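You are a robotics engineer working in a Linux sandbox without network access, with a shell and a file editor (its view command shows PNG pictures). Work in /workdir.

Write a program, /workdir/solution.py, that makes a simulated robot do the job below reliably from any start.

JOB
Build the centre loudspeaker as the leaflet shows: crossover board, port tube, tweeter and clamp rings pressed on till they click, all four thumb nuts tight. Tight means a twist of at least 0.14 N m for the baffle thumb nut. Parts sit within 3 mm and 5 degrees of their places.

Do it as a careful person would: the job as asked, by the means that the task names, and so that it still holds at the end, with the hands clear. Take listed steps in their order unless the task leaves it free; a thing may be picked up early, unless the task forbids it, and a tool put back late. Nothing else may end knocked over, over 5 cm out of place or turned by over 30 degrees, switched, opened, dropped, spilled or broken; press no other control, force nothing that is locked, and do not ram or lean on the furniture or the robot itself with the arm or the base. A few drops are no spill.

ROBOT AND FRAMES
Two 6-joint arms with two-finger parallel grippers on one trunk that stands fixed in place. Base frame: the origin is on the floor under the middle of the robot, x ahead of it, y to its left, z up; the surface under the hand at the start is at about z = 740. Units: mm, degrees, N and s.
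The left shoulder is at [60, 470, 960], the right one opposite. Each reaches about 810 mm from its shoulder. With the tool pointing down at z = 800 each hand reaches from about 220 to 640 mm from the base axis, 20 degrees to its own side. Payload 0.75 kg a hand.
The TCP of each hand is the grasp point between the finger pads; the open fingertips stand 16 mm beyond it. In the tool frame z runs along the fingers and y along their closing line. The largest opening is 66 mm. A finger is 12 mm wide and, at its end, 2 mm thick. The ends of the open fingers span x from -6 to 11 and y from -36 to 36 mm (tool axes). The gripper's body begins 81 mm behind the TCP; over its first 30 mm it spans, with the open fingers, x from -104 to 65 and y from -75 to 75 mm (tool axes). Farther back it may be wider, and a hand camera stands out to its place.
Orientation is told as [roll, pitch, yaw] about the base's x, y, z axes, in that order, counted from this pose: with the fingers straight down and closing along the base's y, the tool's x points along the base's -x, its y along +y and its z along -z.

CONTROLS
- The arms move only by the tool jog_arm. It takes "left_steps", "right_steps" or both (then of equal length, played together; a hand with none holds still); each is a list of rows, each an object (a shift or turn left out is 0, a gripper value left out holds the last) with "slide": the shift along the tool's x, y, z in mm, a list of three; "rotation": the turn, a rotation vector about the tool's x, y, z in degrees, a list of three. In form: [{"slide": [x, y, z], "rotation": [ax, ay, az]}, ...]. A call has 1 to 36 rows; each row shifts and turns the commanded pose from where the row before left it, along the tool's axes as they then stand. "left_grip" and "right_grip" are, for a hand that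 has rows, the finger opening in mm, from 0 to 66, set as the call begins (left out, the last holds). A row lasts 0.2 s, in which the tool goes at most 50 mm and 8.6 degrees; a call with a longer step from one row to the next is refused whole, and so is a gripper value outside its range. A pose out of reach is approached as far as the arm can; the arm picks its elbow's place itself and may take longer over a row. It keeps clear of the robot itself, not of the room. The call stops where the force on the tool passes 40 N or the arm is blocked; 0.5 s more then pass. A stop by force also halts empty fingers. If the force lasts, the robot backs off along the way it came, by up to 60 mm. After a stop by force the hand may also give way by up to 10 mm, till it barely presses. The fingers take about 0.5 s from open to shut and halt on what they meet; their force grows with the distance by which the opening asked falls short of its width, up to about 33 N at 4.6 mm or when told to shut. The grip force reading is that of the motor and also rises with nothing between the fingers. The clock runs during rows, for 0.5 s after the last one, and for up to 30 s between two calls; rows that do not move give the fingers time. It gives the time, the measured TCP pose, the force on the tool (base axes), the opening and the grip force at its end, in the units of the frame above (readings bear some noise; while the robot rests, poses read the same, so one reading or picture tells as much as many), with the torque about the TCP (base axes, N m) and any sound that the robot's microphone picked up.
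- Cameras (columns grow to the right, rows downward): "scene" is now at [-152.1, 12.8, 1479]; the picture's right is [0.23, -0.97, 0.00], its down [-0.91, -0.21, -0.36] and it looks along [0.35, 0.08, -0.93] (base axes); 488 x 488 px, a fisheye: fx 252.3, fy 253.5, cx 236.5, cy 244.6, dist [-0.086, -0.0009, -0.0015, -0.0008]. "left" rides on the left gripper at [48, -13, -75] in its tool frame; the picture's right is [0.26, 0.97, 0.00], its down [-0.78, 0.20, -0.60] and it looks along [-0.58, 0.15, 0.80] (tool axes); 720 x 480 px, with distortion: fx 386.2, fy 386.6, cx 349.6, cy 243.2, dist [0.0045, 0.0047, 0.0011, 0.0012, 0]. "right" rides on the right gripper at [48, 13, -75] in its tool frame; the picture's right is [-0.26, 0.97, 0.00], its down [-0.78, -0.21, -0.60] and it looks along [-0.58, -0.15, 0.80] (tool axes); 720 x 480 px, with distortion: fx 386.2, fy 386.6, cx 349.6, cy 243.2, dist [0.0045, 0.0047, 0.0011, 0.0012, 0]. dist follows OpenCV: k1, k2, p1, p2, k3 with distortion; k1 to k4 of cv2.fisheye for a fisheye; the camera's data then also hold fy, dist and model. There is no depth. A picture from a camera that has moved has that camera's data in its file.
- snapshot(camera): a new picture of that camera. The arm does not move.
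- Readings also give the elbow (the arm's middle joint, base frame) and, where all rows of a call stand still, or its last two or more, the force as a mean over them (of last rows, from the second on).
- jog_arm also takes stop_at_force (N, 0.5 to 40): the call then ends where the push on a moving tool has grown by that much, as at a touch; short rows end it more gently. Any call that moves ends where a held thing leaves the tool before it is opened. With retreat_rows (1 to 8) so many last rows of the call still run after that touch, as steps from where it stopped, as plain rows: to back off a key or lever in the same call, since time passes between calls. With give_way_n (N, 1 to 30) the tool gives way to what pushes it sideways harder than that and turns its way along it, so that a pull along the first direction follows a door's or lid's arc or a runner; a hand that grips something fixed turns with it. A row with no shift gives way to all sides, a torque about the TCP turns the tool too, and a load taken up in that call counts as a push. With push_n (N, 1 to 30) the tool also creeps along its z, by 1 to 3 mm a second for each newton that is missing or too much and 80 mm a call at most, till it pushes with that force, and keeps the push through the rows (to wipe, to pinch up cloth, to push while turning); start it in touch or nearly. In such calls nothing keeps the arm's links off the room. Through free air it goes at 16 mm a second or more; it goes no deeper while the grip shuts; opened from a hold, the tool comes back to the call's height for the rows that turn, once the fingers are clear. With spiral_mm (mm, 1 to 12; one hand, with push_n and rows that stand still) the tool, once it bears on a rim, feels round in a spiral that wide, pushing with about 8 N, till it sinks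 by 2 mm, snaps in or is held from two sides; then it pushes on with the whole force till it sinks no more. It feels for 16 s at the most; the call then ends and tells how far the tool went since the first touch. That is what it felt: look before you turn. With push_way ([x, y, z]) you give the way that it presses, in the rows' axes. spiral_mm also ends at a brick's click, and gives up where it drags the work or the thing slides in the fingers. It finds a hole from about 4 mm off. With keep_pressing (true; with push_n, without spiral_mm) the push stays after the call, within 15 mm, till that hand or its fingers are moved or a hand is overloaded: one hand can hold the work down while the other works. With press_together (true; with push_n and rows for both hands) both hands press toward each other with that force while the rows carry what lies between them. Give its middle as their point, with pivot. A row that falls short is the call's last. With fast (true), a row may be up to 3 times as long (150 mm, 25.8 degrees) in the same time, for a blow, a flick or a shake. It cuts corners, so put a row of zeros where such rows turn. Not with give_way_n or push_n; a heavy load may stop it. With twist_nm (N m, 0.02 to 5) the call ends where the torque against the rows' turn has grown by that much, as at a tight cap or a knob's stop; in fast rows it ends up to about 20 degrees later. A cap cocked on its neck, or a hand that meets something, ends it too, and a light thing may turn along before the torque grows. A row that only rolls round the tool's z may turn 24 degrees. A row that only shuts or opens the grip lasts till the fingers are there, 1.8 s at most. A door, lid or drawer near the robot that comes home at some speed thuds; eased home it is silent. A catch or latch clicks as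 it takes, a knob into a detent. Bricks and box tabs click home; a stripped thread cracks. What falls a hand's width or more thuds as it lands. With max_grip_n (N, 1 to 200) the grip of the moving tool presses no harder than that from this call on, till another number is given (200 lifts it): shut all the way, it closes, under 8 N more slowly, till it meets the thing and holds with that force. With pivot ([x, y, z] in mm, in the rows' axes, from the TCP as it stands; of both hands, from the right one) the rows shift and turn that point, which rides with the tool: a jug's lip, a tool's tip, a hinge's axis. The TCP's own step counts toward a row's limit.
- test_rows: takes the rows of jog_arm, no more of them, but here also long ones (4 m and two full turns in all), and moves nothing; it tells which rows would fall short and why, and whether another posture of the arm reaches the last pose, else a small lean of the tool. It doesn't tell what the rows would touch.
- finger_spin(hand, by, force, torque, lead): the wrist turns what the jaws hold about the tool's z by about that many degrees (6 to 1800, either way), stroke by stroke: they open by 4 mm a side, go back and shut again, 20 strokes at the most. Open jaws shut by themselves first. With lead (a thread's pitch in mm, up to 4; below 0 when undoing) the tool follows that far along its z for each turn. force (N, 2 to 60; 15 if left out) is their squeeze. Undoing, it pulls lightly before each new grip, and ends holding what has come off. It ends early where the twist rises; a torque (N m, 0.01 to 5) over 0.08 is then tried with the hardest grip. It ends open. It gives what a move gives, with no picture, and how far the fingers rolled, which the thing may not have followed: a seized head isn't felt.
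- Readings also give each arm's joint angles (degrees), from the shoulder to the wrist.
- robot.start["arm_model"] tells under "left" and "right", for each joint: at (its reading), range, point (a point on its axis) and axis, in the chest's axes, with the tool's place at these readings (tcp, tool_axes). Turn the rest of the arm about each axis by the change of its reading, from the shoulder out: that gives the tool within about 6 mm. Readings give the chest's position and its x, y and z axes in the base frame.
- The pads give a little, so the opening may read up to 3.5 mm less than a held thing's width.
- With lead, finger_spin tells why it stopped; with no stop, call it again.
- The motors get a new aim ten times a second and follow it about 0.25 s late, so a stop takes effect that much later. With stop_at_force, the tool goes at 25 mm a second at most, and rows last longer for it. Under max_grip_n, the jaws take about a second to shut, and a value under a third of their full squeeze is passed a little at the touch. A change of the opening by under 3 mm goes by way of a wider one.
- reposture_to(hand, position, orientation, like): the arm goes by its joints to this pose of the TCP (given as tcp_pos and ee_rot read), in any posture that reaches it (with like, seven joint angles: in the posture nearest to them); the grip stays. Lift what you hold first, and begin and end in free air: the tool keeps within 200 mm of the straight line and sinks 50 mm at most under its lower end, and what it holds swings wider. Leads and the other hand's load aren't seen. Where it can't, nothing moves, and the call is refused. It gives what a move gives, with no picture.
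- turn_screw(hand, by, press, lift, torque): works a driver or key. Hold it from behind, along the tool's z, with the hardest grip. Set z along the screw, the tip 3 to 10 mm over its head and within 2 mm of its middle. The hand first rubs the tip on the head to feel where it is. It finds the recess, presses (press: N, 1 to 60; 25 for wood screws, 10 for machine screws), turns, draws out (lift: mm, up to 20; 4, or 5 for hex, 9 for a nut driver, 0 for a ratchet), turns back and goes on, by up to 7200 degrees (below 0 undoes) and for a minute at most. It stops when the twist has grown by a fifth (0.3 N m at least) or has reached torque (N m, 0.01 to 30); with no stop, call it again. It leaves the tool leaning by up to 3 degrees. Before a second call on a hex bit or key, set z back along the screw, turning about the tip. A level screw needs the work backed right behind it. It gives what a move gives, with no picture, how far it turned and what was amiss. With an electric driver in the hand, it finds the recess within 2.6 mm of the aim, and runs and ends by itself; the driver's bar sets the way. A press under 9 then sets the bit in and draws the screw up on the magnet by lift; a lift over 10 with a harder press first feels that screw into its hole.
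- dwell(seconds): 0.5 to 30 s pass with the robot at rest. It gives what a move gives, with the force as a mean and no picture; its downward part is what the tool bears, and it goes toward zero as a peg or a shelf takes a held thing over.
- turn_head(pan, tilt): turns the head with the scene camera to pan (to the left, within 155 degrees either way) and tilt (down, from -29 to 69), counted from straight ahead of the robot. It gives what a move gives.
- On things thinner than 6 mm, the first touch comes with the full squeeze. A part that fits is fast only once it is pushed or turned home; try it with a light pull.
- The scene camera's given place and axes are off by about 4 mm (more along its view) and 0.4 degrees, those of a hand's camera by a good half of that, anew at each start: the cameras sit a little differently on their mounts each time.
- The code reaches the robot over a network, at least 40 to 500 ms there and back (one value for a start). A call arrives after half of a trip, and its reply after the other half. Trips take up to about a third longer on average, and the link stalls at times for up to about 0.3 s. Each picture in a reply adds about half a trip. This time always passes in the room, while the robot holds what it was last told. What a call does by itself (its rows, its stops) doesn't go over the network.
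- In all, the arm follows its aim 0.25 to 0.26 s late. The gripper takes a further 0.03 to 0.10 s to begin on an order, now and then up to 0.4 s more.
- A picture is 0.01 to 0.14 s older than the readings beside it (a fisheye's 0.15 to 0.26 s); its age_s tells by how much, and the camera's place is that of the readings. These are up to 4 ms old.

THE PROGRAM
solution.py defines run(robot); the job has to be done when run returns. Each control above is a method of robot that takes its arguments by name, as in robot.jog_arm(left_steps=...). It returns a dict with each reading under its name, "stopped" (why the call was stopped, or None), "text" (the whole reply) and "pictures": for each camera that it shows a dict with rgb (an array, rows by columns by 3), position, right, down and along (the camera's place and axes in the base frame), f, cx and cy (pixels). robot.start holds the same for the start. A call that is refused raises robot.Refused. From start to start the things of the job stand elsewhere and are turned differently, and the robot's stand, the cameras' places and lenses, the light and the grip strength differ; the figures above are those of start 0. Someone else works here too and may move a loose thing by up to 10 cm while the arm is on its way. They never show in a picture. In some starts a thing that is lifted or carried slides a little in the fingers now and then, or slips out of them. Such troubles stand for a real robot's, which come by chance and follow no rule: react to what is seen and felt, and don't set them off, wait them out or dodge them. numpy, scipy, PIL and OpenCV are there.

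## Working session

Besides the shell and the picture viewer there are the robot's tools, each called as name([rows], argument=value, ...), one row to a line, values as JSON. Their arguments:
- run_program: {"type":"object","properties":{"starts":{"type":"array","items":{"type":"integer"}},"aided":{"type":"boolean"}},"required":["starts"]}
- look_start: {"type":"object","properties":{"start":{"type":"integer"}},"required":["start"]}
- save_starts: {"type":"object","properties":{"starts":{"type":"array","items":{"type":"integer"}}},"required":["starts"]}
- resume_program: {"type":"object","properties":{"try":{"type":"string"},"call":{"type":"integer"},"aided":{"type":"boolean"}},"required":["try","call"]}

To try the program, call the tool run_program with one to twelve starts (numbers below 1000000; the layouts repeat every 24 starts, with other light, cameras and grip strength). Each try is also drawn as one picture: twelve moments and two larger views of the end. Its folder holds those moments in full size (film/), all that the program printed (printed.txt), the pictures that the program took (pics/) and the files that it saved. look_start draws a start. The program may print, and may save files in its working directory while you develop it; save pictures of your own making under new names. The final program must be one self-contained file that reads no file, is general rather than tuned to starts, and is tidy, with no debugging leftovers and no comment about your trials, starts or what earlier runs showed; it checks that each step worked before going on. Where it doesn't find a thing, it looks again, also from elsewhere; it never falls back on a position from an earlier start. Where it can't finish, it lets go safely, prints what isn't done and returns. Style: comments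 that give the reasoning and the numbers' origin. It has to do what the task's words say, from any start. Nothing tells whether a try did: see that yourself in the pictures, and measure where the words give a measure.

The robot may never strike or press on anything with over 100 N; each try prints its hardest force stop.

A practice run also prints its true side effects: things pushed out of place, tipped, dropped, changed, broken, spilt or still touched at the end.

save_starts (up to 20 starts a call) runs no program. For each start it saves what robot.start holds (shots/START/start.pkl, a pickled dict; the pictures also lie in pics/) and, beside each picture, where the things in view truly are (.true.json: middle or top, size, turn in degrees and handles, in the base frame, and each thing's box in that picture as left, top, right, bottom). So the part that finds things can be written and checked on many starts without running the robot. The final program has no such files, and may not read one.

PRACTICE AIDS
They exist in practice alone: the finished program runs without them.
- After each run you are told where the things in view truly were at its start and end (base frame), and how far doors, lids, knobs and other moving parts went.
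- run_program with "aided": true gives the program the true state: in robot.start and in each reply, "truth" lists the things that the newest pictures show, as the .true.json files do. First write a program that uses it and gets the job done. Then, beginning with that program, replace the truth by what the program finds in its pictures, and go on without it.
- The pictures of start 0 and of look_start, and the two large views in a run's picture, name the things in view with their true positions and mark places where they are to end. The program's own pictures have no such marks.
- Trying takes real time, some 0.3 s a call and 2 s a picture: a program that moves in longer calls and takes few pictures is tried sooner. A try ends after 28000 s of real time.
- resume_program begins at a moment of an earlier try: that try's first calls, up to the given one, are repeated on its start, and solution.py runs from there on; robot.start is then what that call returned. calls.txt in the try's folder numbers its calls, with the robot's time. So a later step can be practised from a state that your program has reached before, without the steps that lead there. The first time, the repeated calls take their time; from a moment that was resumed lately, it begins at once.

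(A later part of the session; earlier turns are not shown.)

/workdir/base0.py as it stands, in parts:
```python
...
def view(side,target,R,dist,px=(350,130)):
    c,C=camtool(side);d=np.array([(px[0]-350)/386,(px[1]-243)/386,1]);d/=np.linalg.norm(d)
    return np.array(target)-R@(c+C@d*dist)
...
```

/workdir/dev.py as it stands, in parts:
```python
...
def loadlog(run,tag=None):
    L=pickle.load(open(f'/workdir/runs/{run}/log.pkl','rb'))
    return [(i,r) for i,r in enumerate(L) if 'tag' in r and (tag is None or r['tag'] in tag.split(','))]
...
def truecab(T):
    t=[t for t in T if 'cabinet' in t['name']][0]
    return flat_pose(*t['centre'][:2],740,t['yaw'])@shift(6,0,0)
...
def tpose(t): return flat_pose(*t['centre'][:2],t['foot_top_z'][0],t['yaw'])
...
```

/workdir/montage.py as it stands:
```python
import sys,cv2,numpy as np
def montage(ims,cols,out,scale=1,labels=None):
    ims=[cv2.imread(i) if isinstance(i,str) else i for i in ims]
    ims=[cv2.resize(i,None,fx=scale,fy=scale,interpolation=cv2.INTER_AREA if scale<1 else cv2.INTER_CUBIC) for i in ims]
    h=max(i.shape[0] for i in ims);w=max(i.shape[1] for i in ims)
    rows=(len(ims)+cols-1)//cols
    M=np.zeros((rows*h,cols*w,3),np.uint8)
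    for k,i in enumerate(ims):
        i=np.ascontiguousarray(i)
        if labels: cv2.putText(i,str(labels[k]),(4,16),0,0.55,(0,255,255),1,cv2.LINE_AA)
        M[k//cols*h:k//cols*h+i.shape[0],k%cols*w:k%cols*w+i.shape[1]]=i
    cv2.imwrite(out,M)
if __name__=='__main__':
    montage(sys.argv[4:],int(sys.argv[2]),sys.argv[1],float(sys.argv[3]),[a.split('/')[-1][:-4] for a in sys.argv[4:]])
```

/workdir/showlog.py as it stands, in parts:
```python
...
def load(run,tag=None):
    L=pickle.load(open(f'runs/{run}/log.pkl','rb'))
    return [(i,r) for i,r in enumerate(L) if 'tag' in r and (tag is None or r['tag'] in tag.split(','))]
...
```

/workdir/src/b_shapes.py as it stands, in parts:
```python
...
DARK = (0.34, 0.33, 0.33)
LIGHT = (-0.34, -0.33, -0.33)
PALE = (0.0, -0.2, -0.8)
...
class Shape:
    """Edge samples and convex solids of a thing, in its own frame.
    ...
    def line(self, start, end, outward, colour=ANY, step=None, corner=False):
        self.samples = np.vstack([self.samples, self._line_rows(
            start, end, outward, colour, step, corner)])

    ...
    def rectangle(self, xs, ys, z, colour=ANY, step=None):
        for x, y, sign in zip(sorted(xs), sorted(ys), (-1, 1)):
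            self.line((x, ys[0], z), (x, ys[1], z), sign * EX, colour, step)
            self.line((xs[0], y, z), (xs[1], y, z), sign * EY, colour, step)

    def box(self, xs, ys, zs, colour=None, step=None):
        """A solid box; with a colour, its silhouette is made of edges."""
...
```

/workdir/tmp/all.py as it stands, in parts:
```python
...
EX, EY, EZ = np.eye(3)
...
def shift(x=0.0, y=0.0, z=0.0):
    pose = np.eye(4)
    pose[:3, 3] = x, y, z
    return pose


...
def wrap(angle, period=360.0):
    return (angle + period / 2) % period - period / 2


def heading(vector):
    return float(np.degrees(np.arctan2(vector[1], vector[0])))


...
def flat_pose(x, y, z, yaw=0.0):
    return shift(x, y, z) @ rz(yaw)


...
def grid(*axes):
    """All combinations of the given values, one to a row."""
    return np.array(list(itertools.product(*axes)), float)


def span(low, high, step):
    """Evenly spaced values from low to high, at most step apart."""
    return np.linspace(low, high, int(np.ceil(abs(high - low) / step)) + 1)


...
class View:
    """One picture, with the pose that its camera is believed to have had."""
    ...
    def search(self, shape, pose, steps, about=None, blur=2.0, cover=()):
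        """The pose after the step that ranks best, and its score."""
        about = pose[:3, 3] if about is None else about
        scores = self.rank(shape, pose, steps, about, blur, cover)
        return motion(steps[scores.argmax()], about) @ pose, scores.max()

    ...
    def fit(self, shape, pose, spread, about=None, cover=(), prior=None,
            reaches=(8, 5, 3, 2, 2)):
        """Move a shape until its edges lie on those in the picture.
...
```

View /workdir/tmp/m.png

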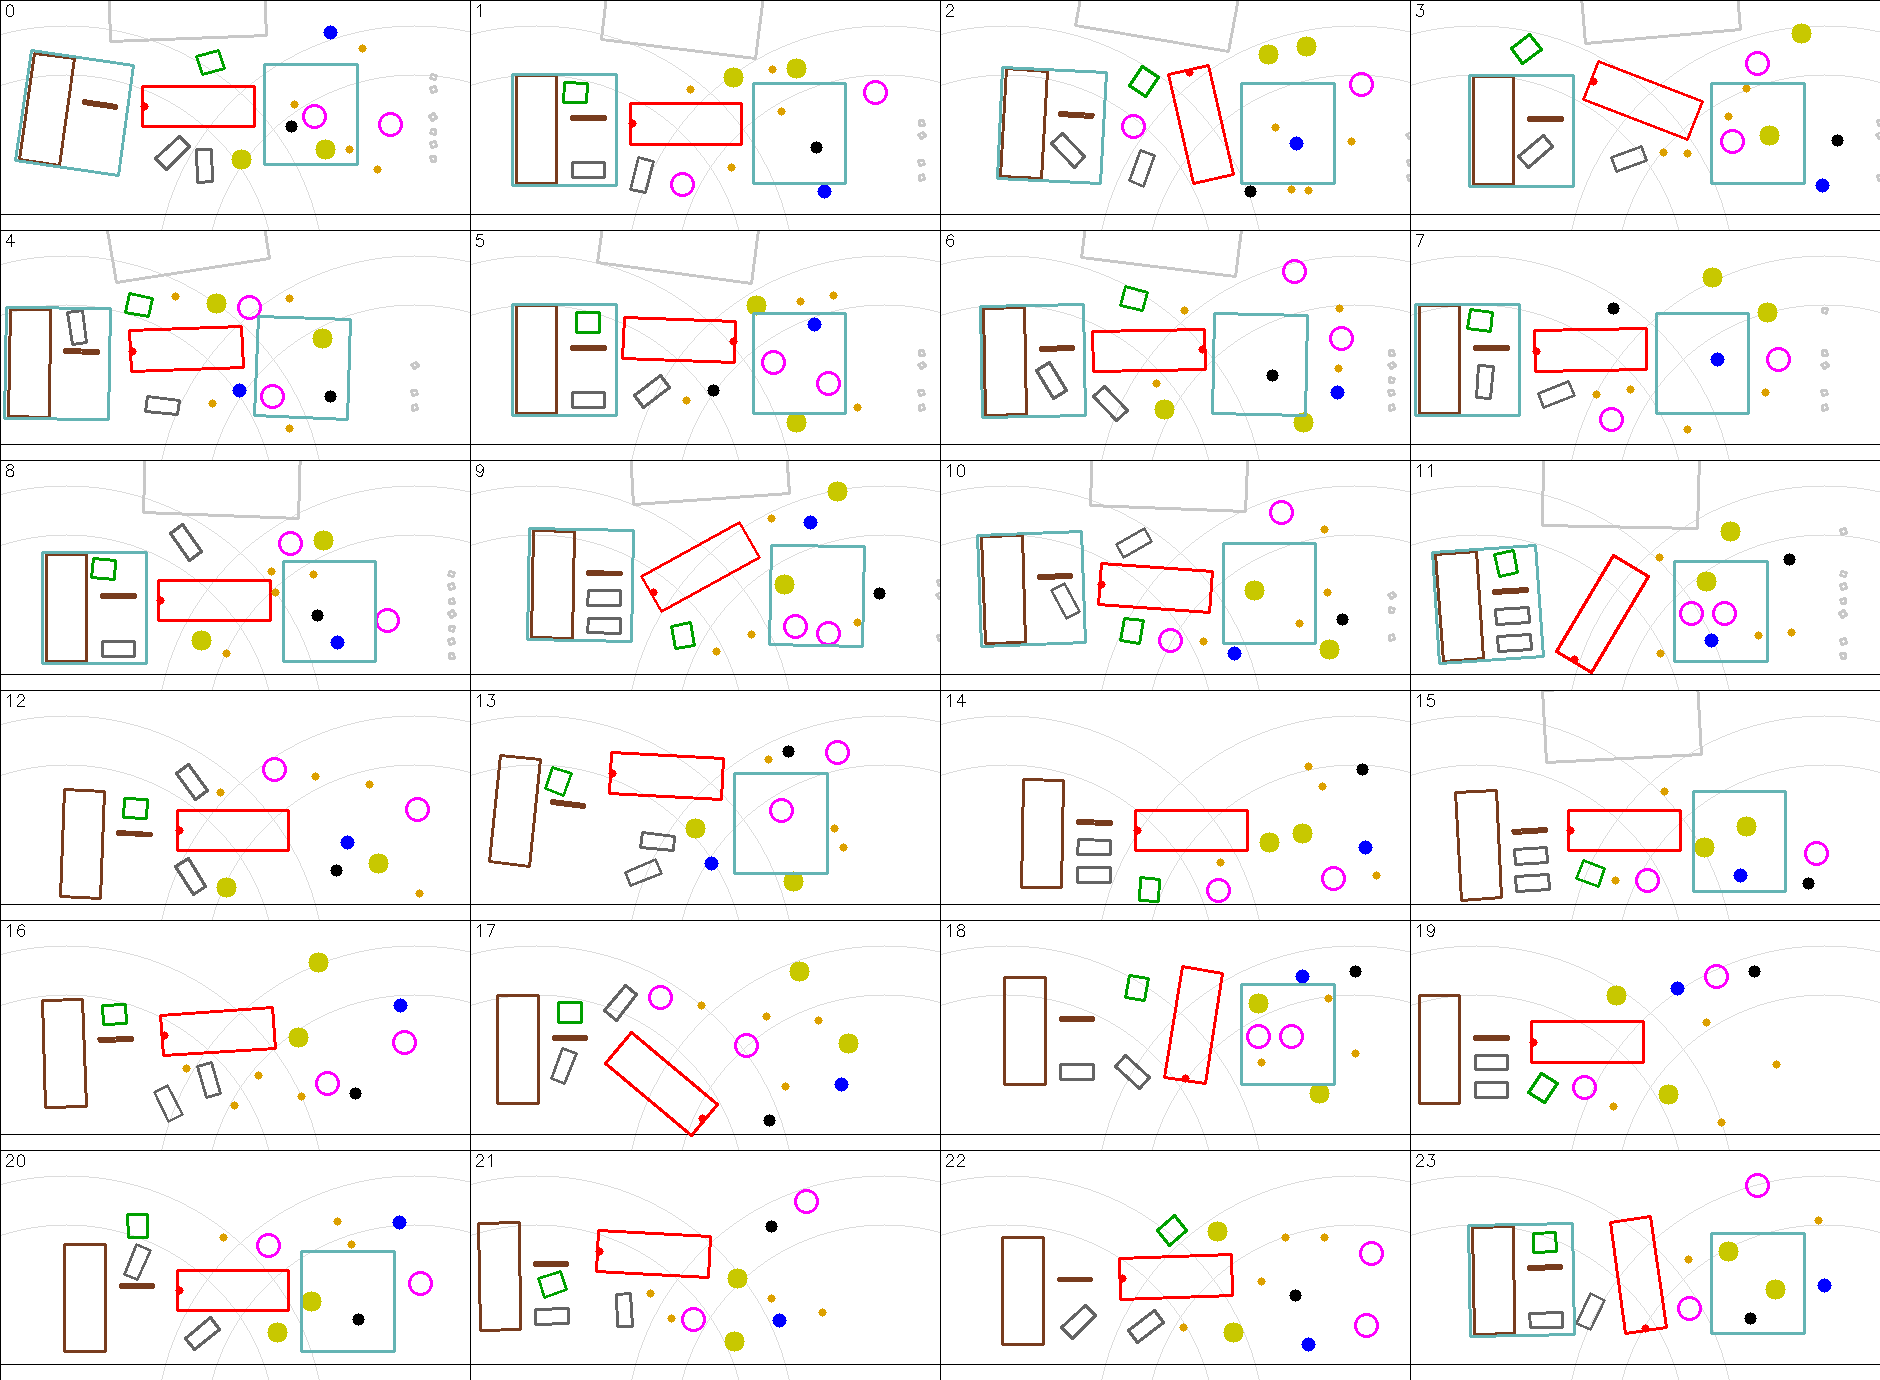

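```bash
cd /workdir; rm -f tmp/m.png; python3 - <<'E'
from dev import *
A=pickle.load(open('tmp/layouts.pkl','rb'))
S={st:loadlog(f'007_start{st}','scene')[0][1]['pictures']['scene'] for st in range(12)};pickle.dump(S,open('tmp/scenes.pkl','wb'))
montage([S[st]['rgb'][110:310,70:410,::-1] for st in (0,2,4,9,11,5)],2,'tmp/m.png',2.4)
for st in (0,1,2,4,8): print([ (t['name'],t['centre'],t['size'],t['yaw'],t['tilt']) for t in A[st] if 'leaflet' in t['name'] or 'tray' in t['name']])
E
```

```text
[('speaker panel tray', [525.0, 448.0, 749.0], [280.0, 300.0, 18.0], -98.0, 0), ('speaker driver tray', [520.0, -190.0, 746.0], [250.0, 270.0, 13.0], -90.0, 0), ('speaker leaflet', [822.0, 144.0, 873.0], [420.0, 193.0, 265.0], -88.0, 0)]
[('speaker driver tray', [470.0, -240.0, 746.0], [250.0, 270.0, 13.0], -90.0, 0), ('speaker panel tray', [480.0, 395.0, 749.0], [280.0, 300.0, 18.0], -90.0, 0), ('speaker leaflet', [794.0, 75.0, 873.0], [420.0, 193.0, 265.0], -97.0, 0)]
[('speaker driver tray', [470.0, -290.0, 746.0], [250.0, 270.0, 13.0], -90.0, 0), ('speaker panel tray', [491.0, 348.0, 749.0], [280.0, 300.0, 18.0], -93.0, 0), ('speaker leaflet', [821.0, 59.0, 873.0], [420.0, 193.0, 265.0], -100.0, 0)]
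[('speaker driver tray', [458.0, -168.0, 746.0], [250.0, 270.0, 13.0], -92.0, 0), ('speaker panel tray', [469.0, 495.0, 749.0], [280.0, 300.0, 18.0], -91.0, 0), ('speaker leaflet', [816.0, 144.0, 873.0], [420.0, 193.0, 265.0], -81.0, 0)]
[('speaker driver tray', [420.0, -240.0, 746.0], [250.0, 270.0, 13.0], -90.0, 0), ('speaker panel tray', [430.0, 395.0, 749.0], [280.0, 300.0, 18.0], -90.0, 0), ('speaker leaflet', [777.0, 50.0, 873.0], [420.0, 193.0, 265.0], -92.0, 0)]
```

View /workdir/tmp/m.png

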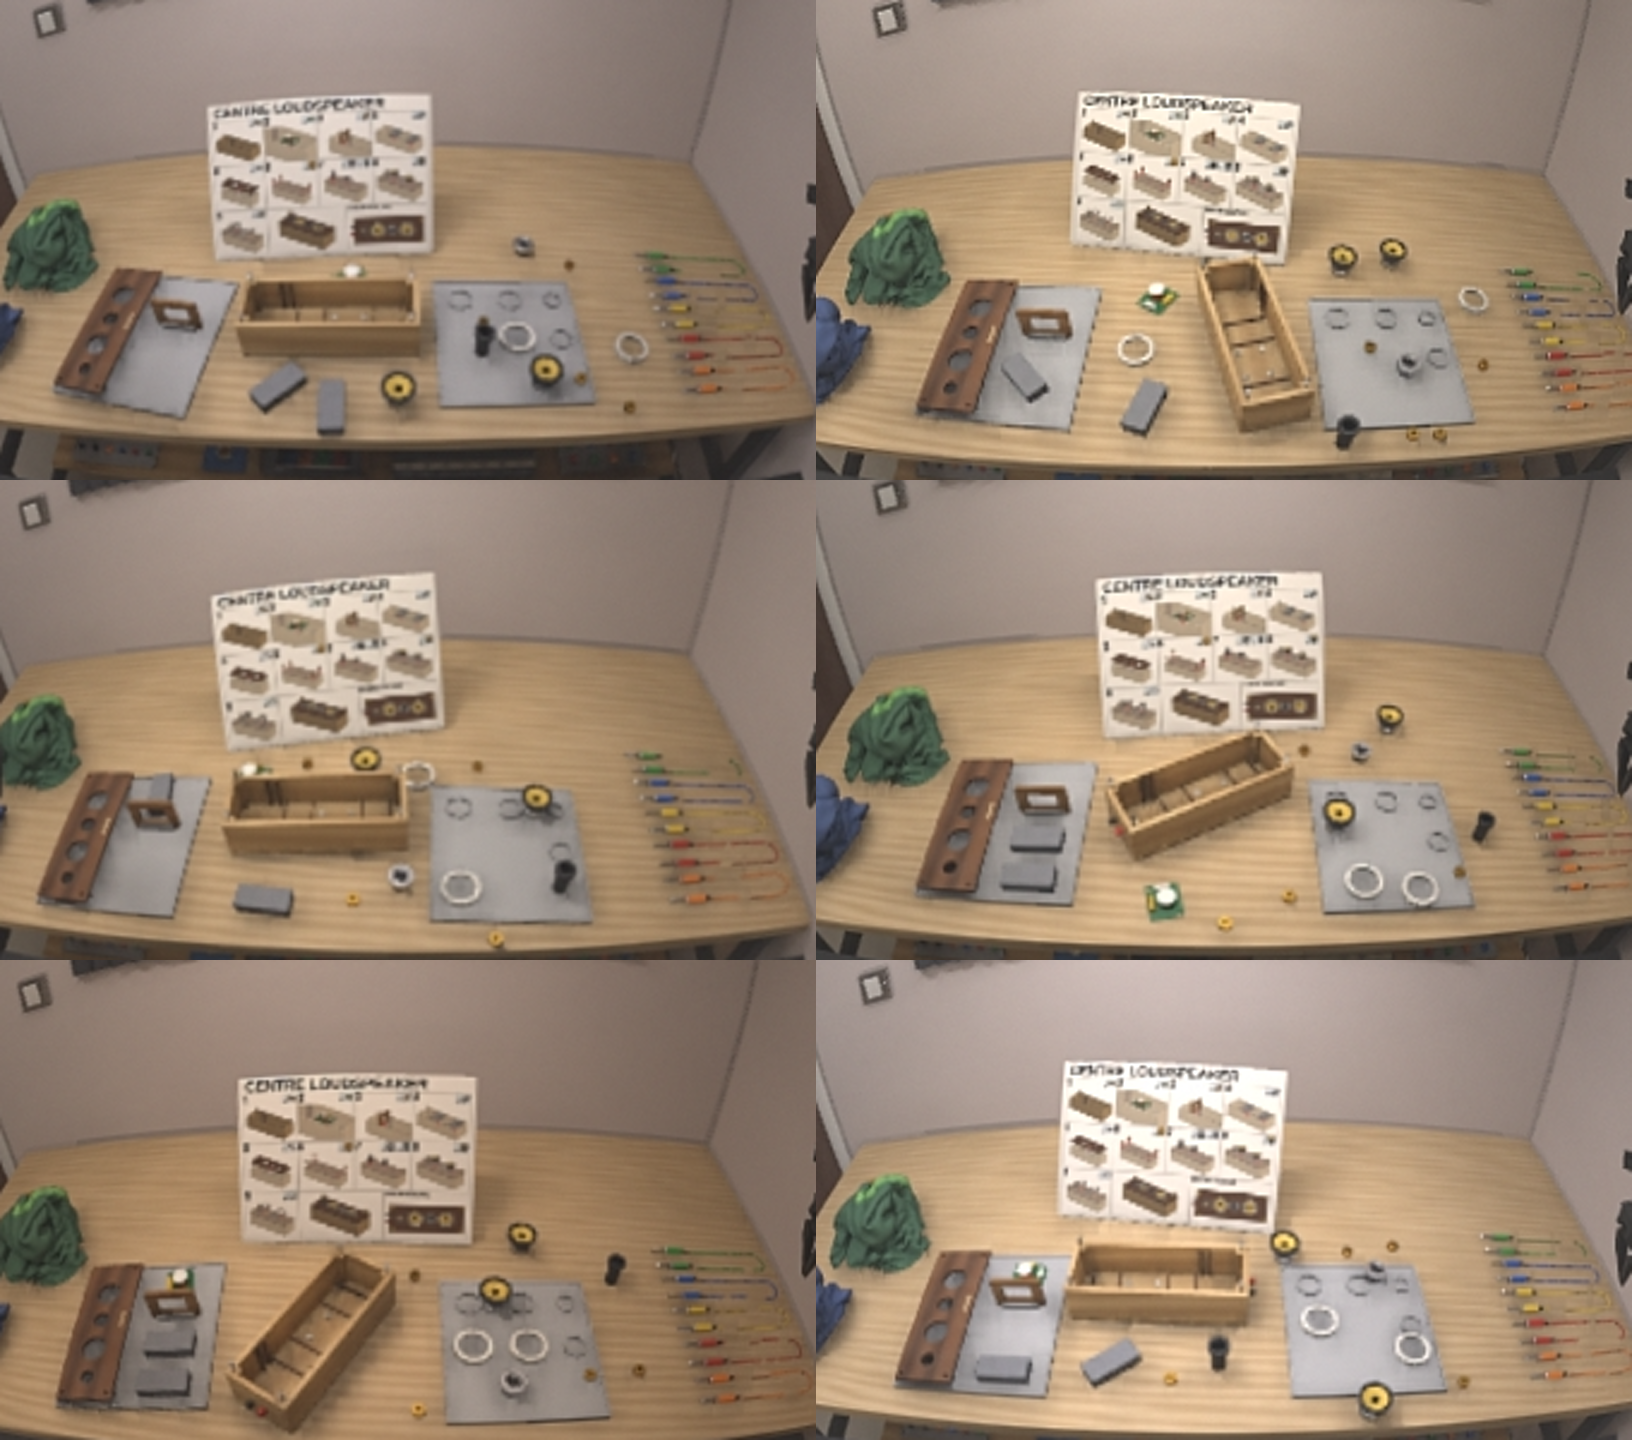

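```bash
cd /workdir; rm -f tmp/m.png; sed -i 's/^PALE = .*/PALE = (0.0, -0.2, -0.8)\nGREY = (0.9, 0.0, -0.8)/' src/b_shapes.py; cat > t14.py <<'E'
from dev import *
A=pickle.load(open('tmp/layouts.pkl','rb'));S=pickle.load(open('tmp/scenes.pkl','rb'))
def rim():
    s=Shape(8);s.rectangle((-136,136),(-46,46),75,DARK);s.rectangle((-145,145),(-55,55),75,LIGHT);s.rectangle((-145,145),(-55,55),0,DARK);s.box((-145,145),(-55,55),(0,74));return s
def tray(a,b):
    s=Shape(8);s.rectangle((-a,a),(-b,b),8,GREY);return s
def leaflet(lean=120,h=262):
    s=Shape(10);c=[(0,-210,3),(0,210,3),(lean,210,h),(lean,-210,h)]
    for a,b,o in zip(c,c[1:]+c[:1],(-EZ,EY,EZ,-EY)):s.line(a,b,o,PALE)
    return s
def baffle():
    s=Shape(8);s.box((-145,145),(-55,55),(0,9),DARK);return s
def scan(view,shape,z,xs,ys,yaws):
    steps=grid(span(*xs,8)-np.mean(xs),span(*ys,8)-np.mean(ys),*[[0]]*4)
    found=[view.search(shape,flat_pose(np.mean(xs),np.mean(ys),z,yaw),steps,blur=1.2) for yaw in span(*yaws,4)]
    pose,sc=max(found,key=lambda f:f[1])
    f=view.fit(shape,pose,(10,10,.1,.01,.01,4),reaches=(3,2,2));return f,sc
for st in range(12):
    v=View(S[st]);print(st,end=' ');t0=time.time()
    for name,sh,z,xs,ys,yaws in [('cabinet',rim(),740,(300,700),(-250,350),(-90,86)),('driver tray',tray(135,125),740,(350,650),(-550,0),(-24,24)),('panel tray',tray(150,140),740,(350,650),(150,650),(-24,24)),('leaflet',leaflet(),740,(550,900),(-200,350),(-24,24)),('front baffle',baffle(),758,(350,650),(250,700),(-24,24))]:
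        f,sc=scan(v,sh,z,xs,ys,yaws);t=[t for t in A[st] if name in t['name']]
        if not t: continue
        T=truecab(t) if name=='cabinet' else tpose(t[0])@shift(0,-96.5*(name=='leaflet'),0)
        print('|',name[:3],(f.pose[:2,3]-T[:2,3]).round(0),'%.0f %.2f %.2f'%(wrap(heading(f.pose[:,0])-t[0]['yaw'],90),sc,f.share),end=' ')
    print('%.1f'%(time.time()-t0))
E
python3 t14.py
```

```text
0 | cab [3. 9.] 1 0.46 0.73 | dri [-0.  7.] 0 0.66 0.75 | pan [-3.  9.] 0 0.61 0.53 | lea [12.  9.] 1 0.62 0.77 | fro [ 2. 11.] 1 0.81 0.96 12.8
1 | cab [-4.  6.] 0 0.50 0.78 | dri [-8.  9.] 0 0.62 0.97 | pan [-5.  5.] -0 0.66 0.85 | lea [3. 6.] -0 0.53 0.71 | fro [-7.  5.] 0 0.85 0.98 13.0
2 | cab [8. 5.] 1 0.46 0.92 | dri [5. 5.] 0 0.66 0.87 | pan [2. 4.] 0 0.61 0.75 | lea [13.  6.] -0 0.64 0.71 | fro [5. 4.] 0 0.84 0.87 12.9
3 | cab [-2.  0.] 0 0.46 0.77 | dri [-6. -0.] -0 0.61 0.87 | pan [-7. -2.] -0 0.63 0.75 | lea [ 5. -0.] 1 0.64 0.76 | fro [-2. -1.] 0 0.81 1.00 12.7
4 | cab [-0. -6.] 0 0.48 0.73 | dri [-5. -5.] -1 0.60 0.88 | pan [  0. -10.] -0 0.64 0.81 | lea [ 8. -6.] -1 0.52 0.71 | fro [  4. -11.] -0 0.83 0.89 12.3
5 | cab [-2.  5.] -1 0.45 0.70 | dri [-4.  6.] 0 0.65 0.92 | pan [-5.  3.] 0 0.63 0.78 | lea [6. 5.] -0 0.56 0.70 | fro [-16.   2.] 0 0.86 0.85 12.1
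6 | cab [ 5. -5.] -1 0.41 0.65 | dri [-0. -5.] -1 0.62 0.75 | pan [ 3. -5.] 0 0.57 0.73 | lea [16. -7.] -0 0.60 0.74 | fro [ 7. -6.] -0 0.81 1.00 12.9
7 | cab [-9. -3.] 0 0.42 0.68 | dri [-12.  -2.] -0 0.67 1.00 | pan [-8. -6.] -0 0.65 0.85 | fro [-19.  -6.] -0 0.82 0.85 12.7
8 | cab [3. 6.] 0 0.50 0.74 | dri [-2.  5.] -0 0.58 0.67 | pan [-2.  7.] 0 0.62 0.65 | lea [14.  3.] 1 0.67 0.73 | fro [ 5. 10.] 0 0.82 0.87 12.8
9 | cab [7. 5.] -0 0.47 0.80 | dri [3. 4.] 1 0.68 0.83 | pan [2. 4.] 0 0.62 0.70 | lea [16.  5.] -0 0.65 0.75 | fro [7. 6.] 1 0.85 0.90 12.3
10 | cab [ 4. -5.] -0 0.43 0.80 | dri [-0. -6.] -0 0.61 0.73 | pan [ 0. -5.] -0 0.61 0.74 | lea [15. -6.] -0 0.62 0.74 | fro [ 4. -4.] -0 0.84 0.96 12.9
11 | cab [3. 0.] 0 0.46 0.77 | dri [-2. -0.] -0 0.62 0.76 | pan [ 0. -1.] 0 0.64 0.74 | lea [13. -0.] -0 0.64 0.75 | fro [1. 0.] 1 0.81 0.94 12.5
```

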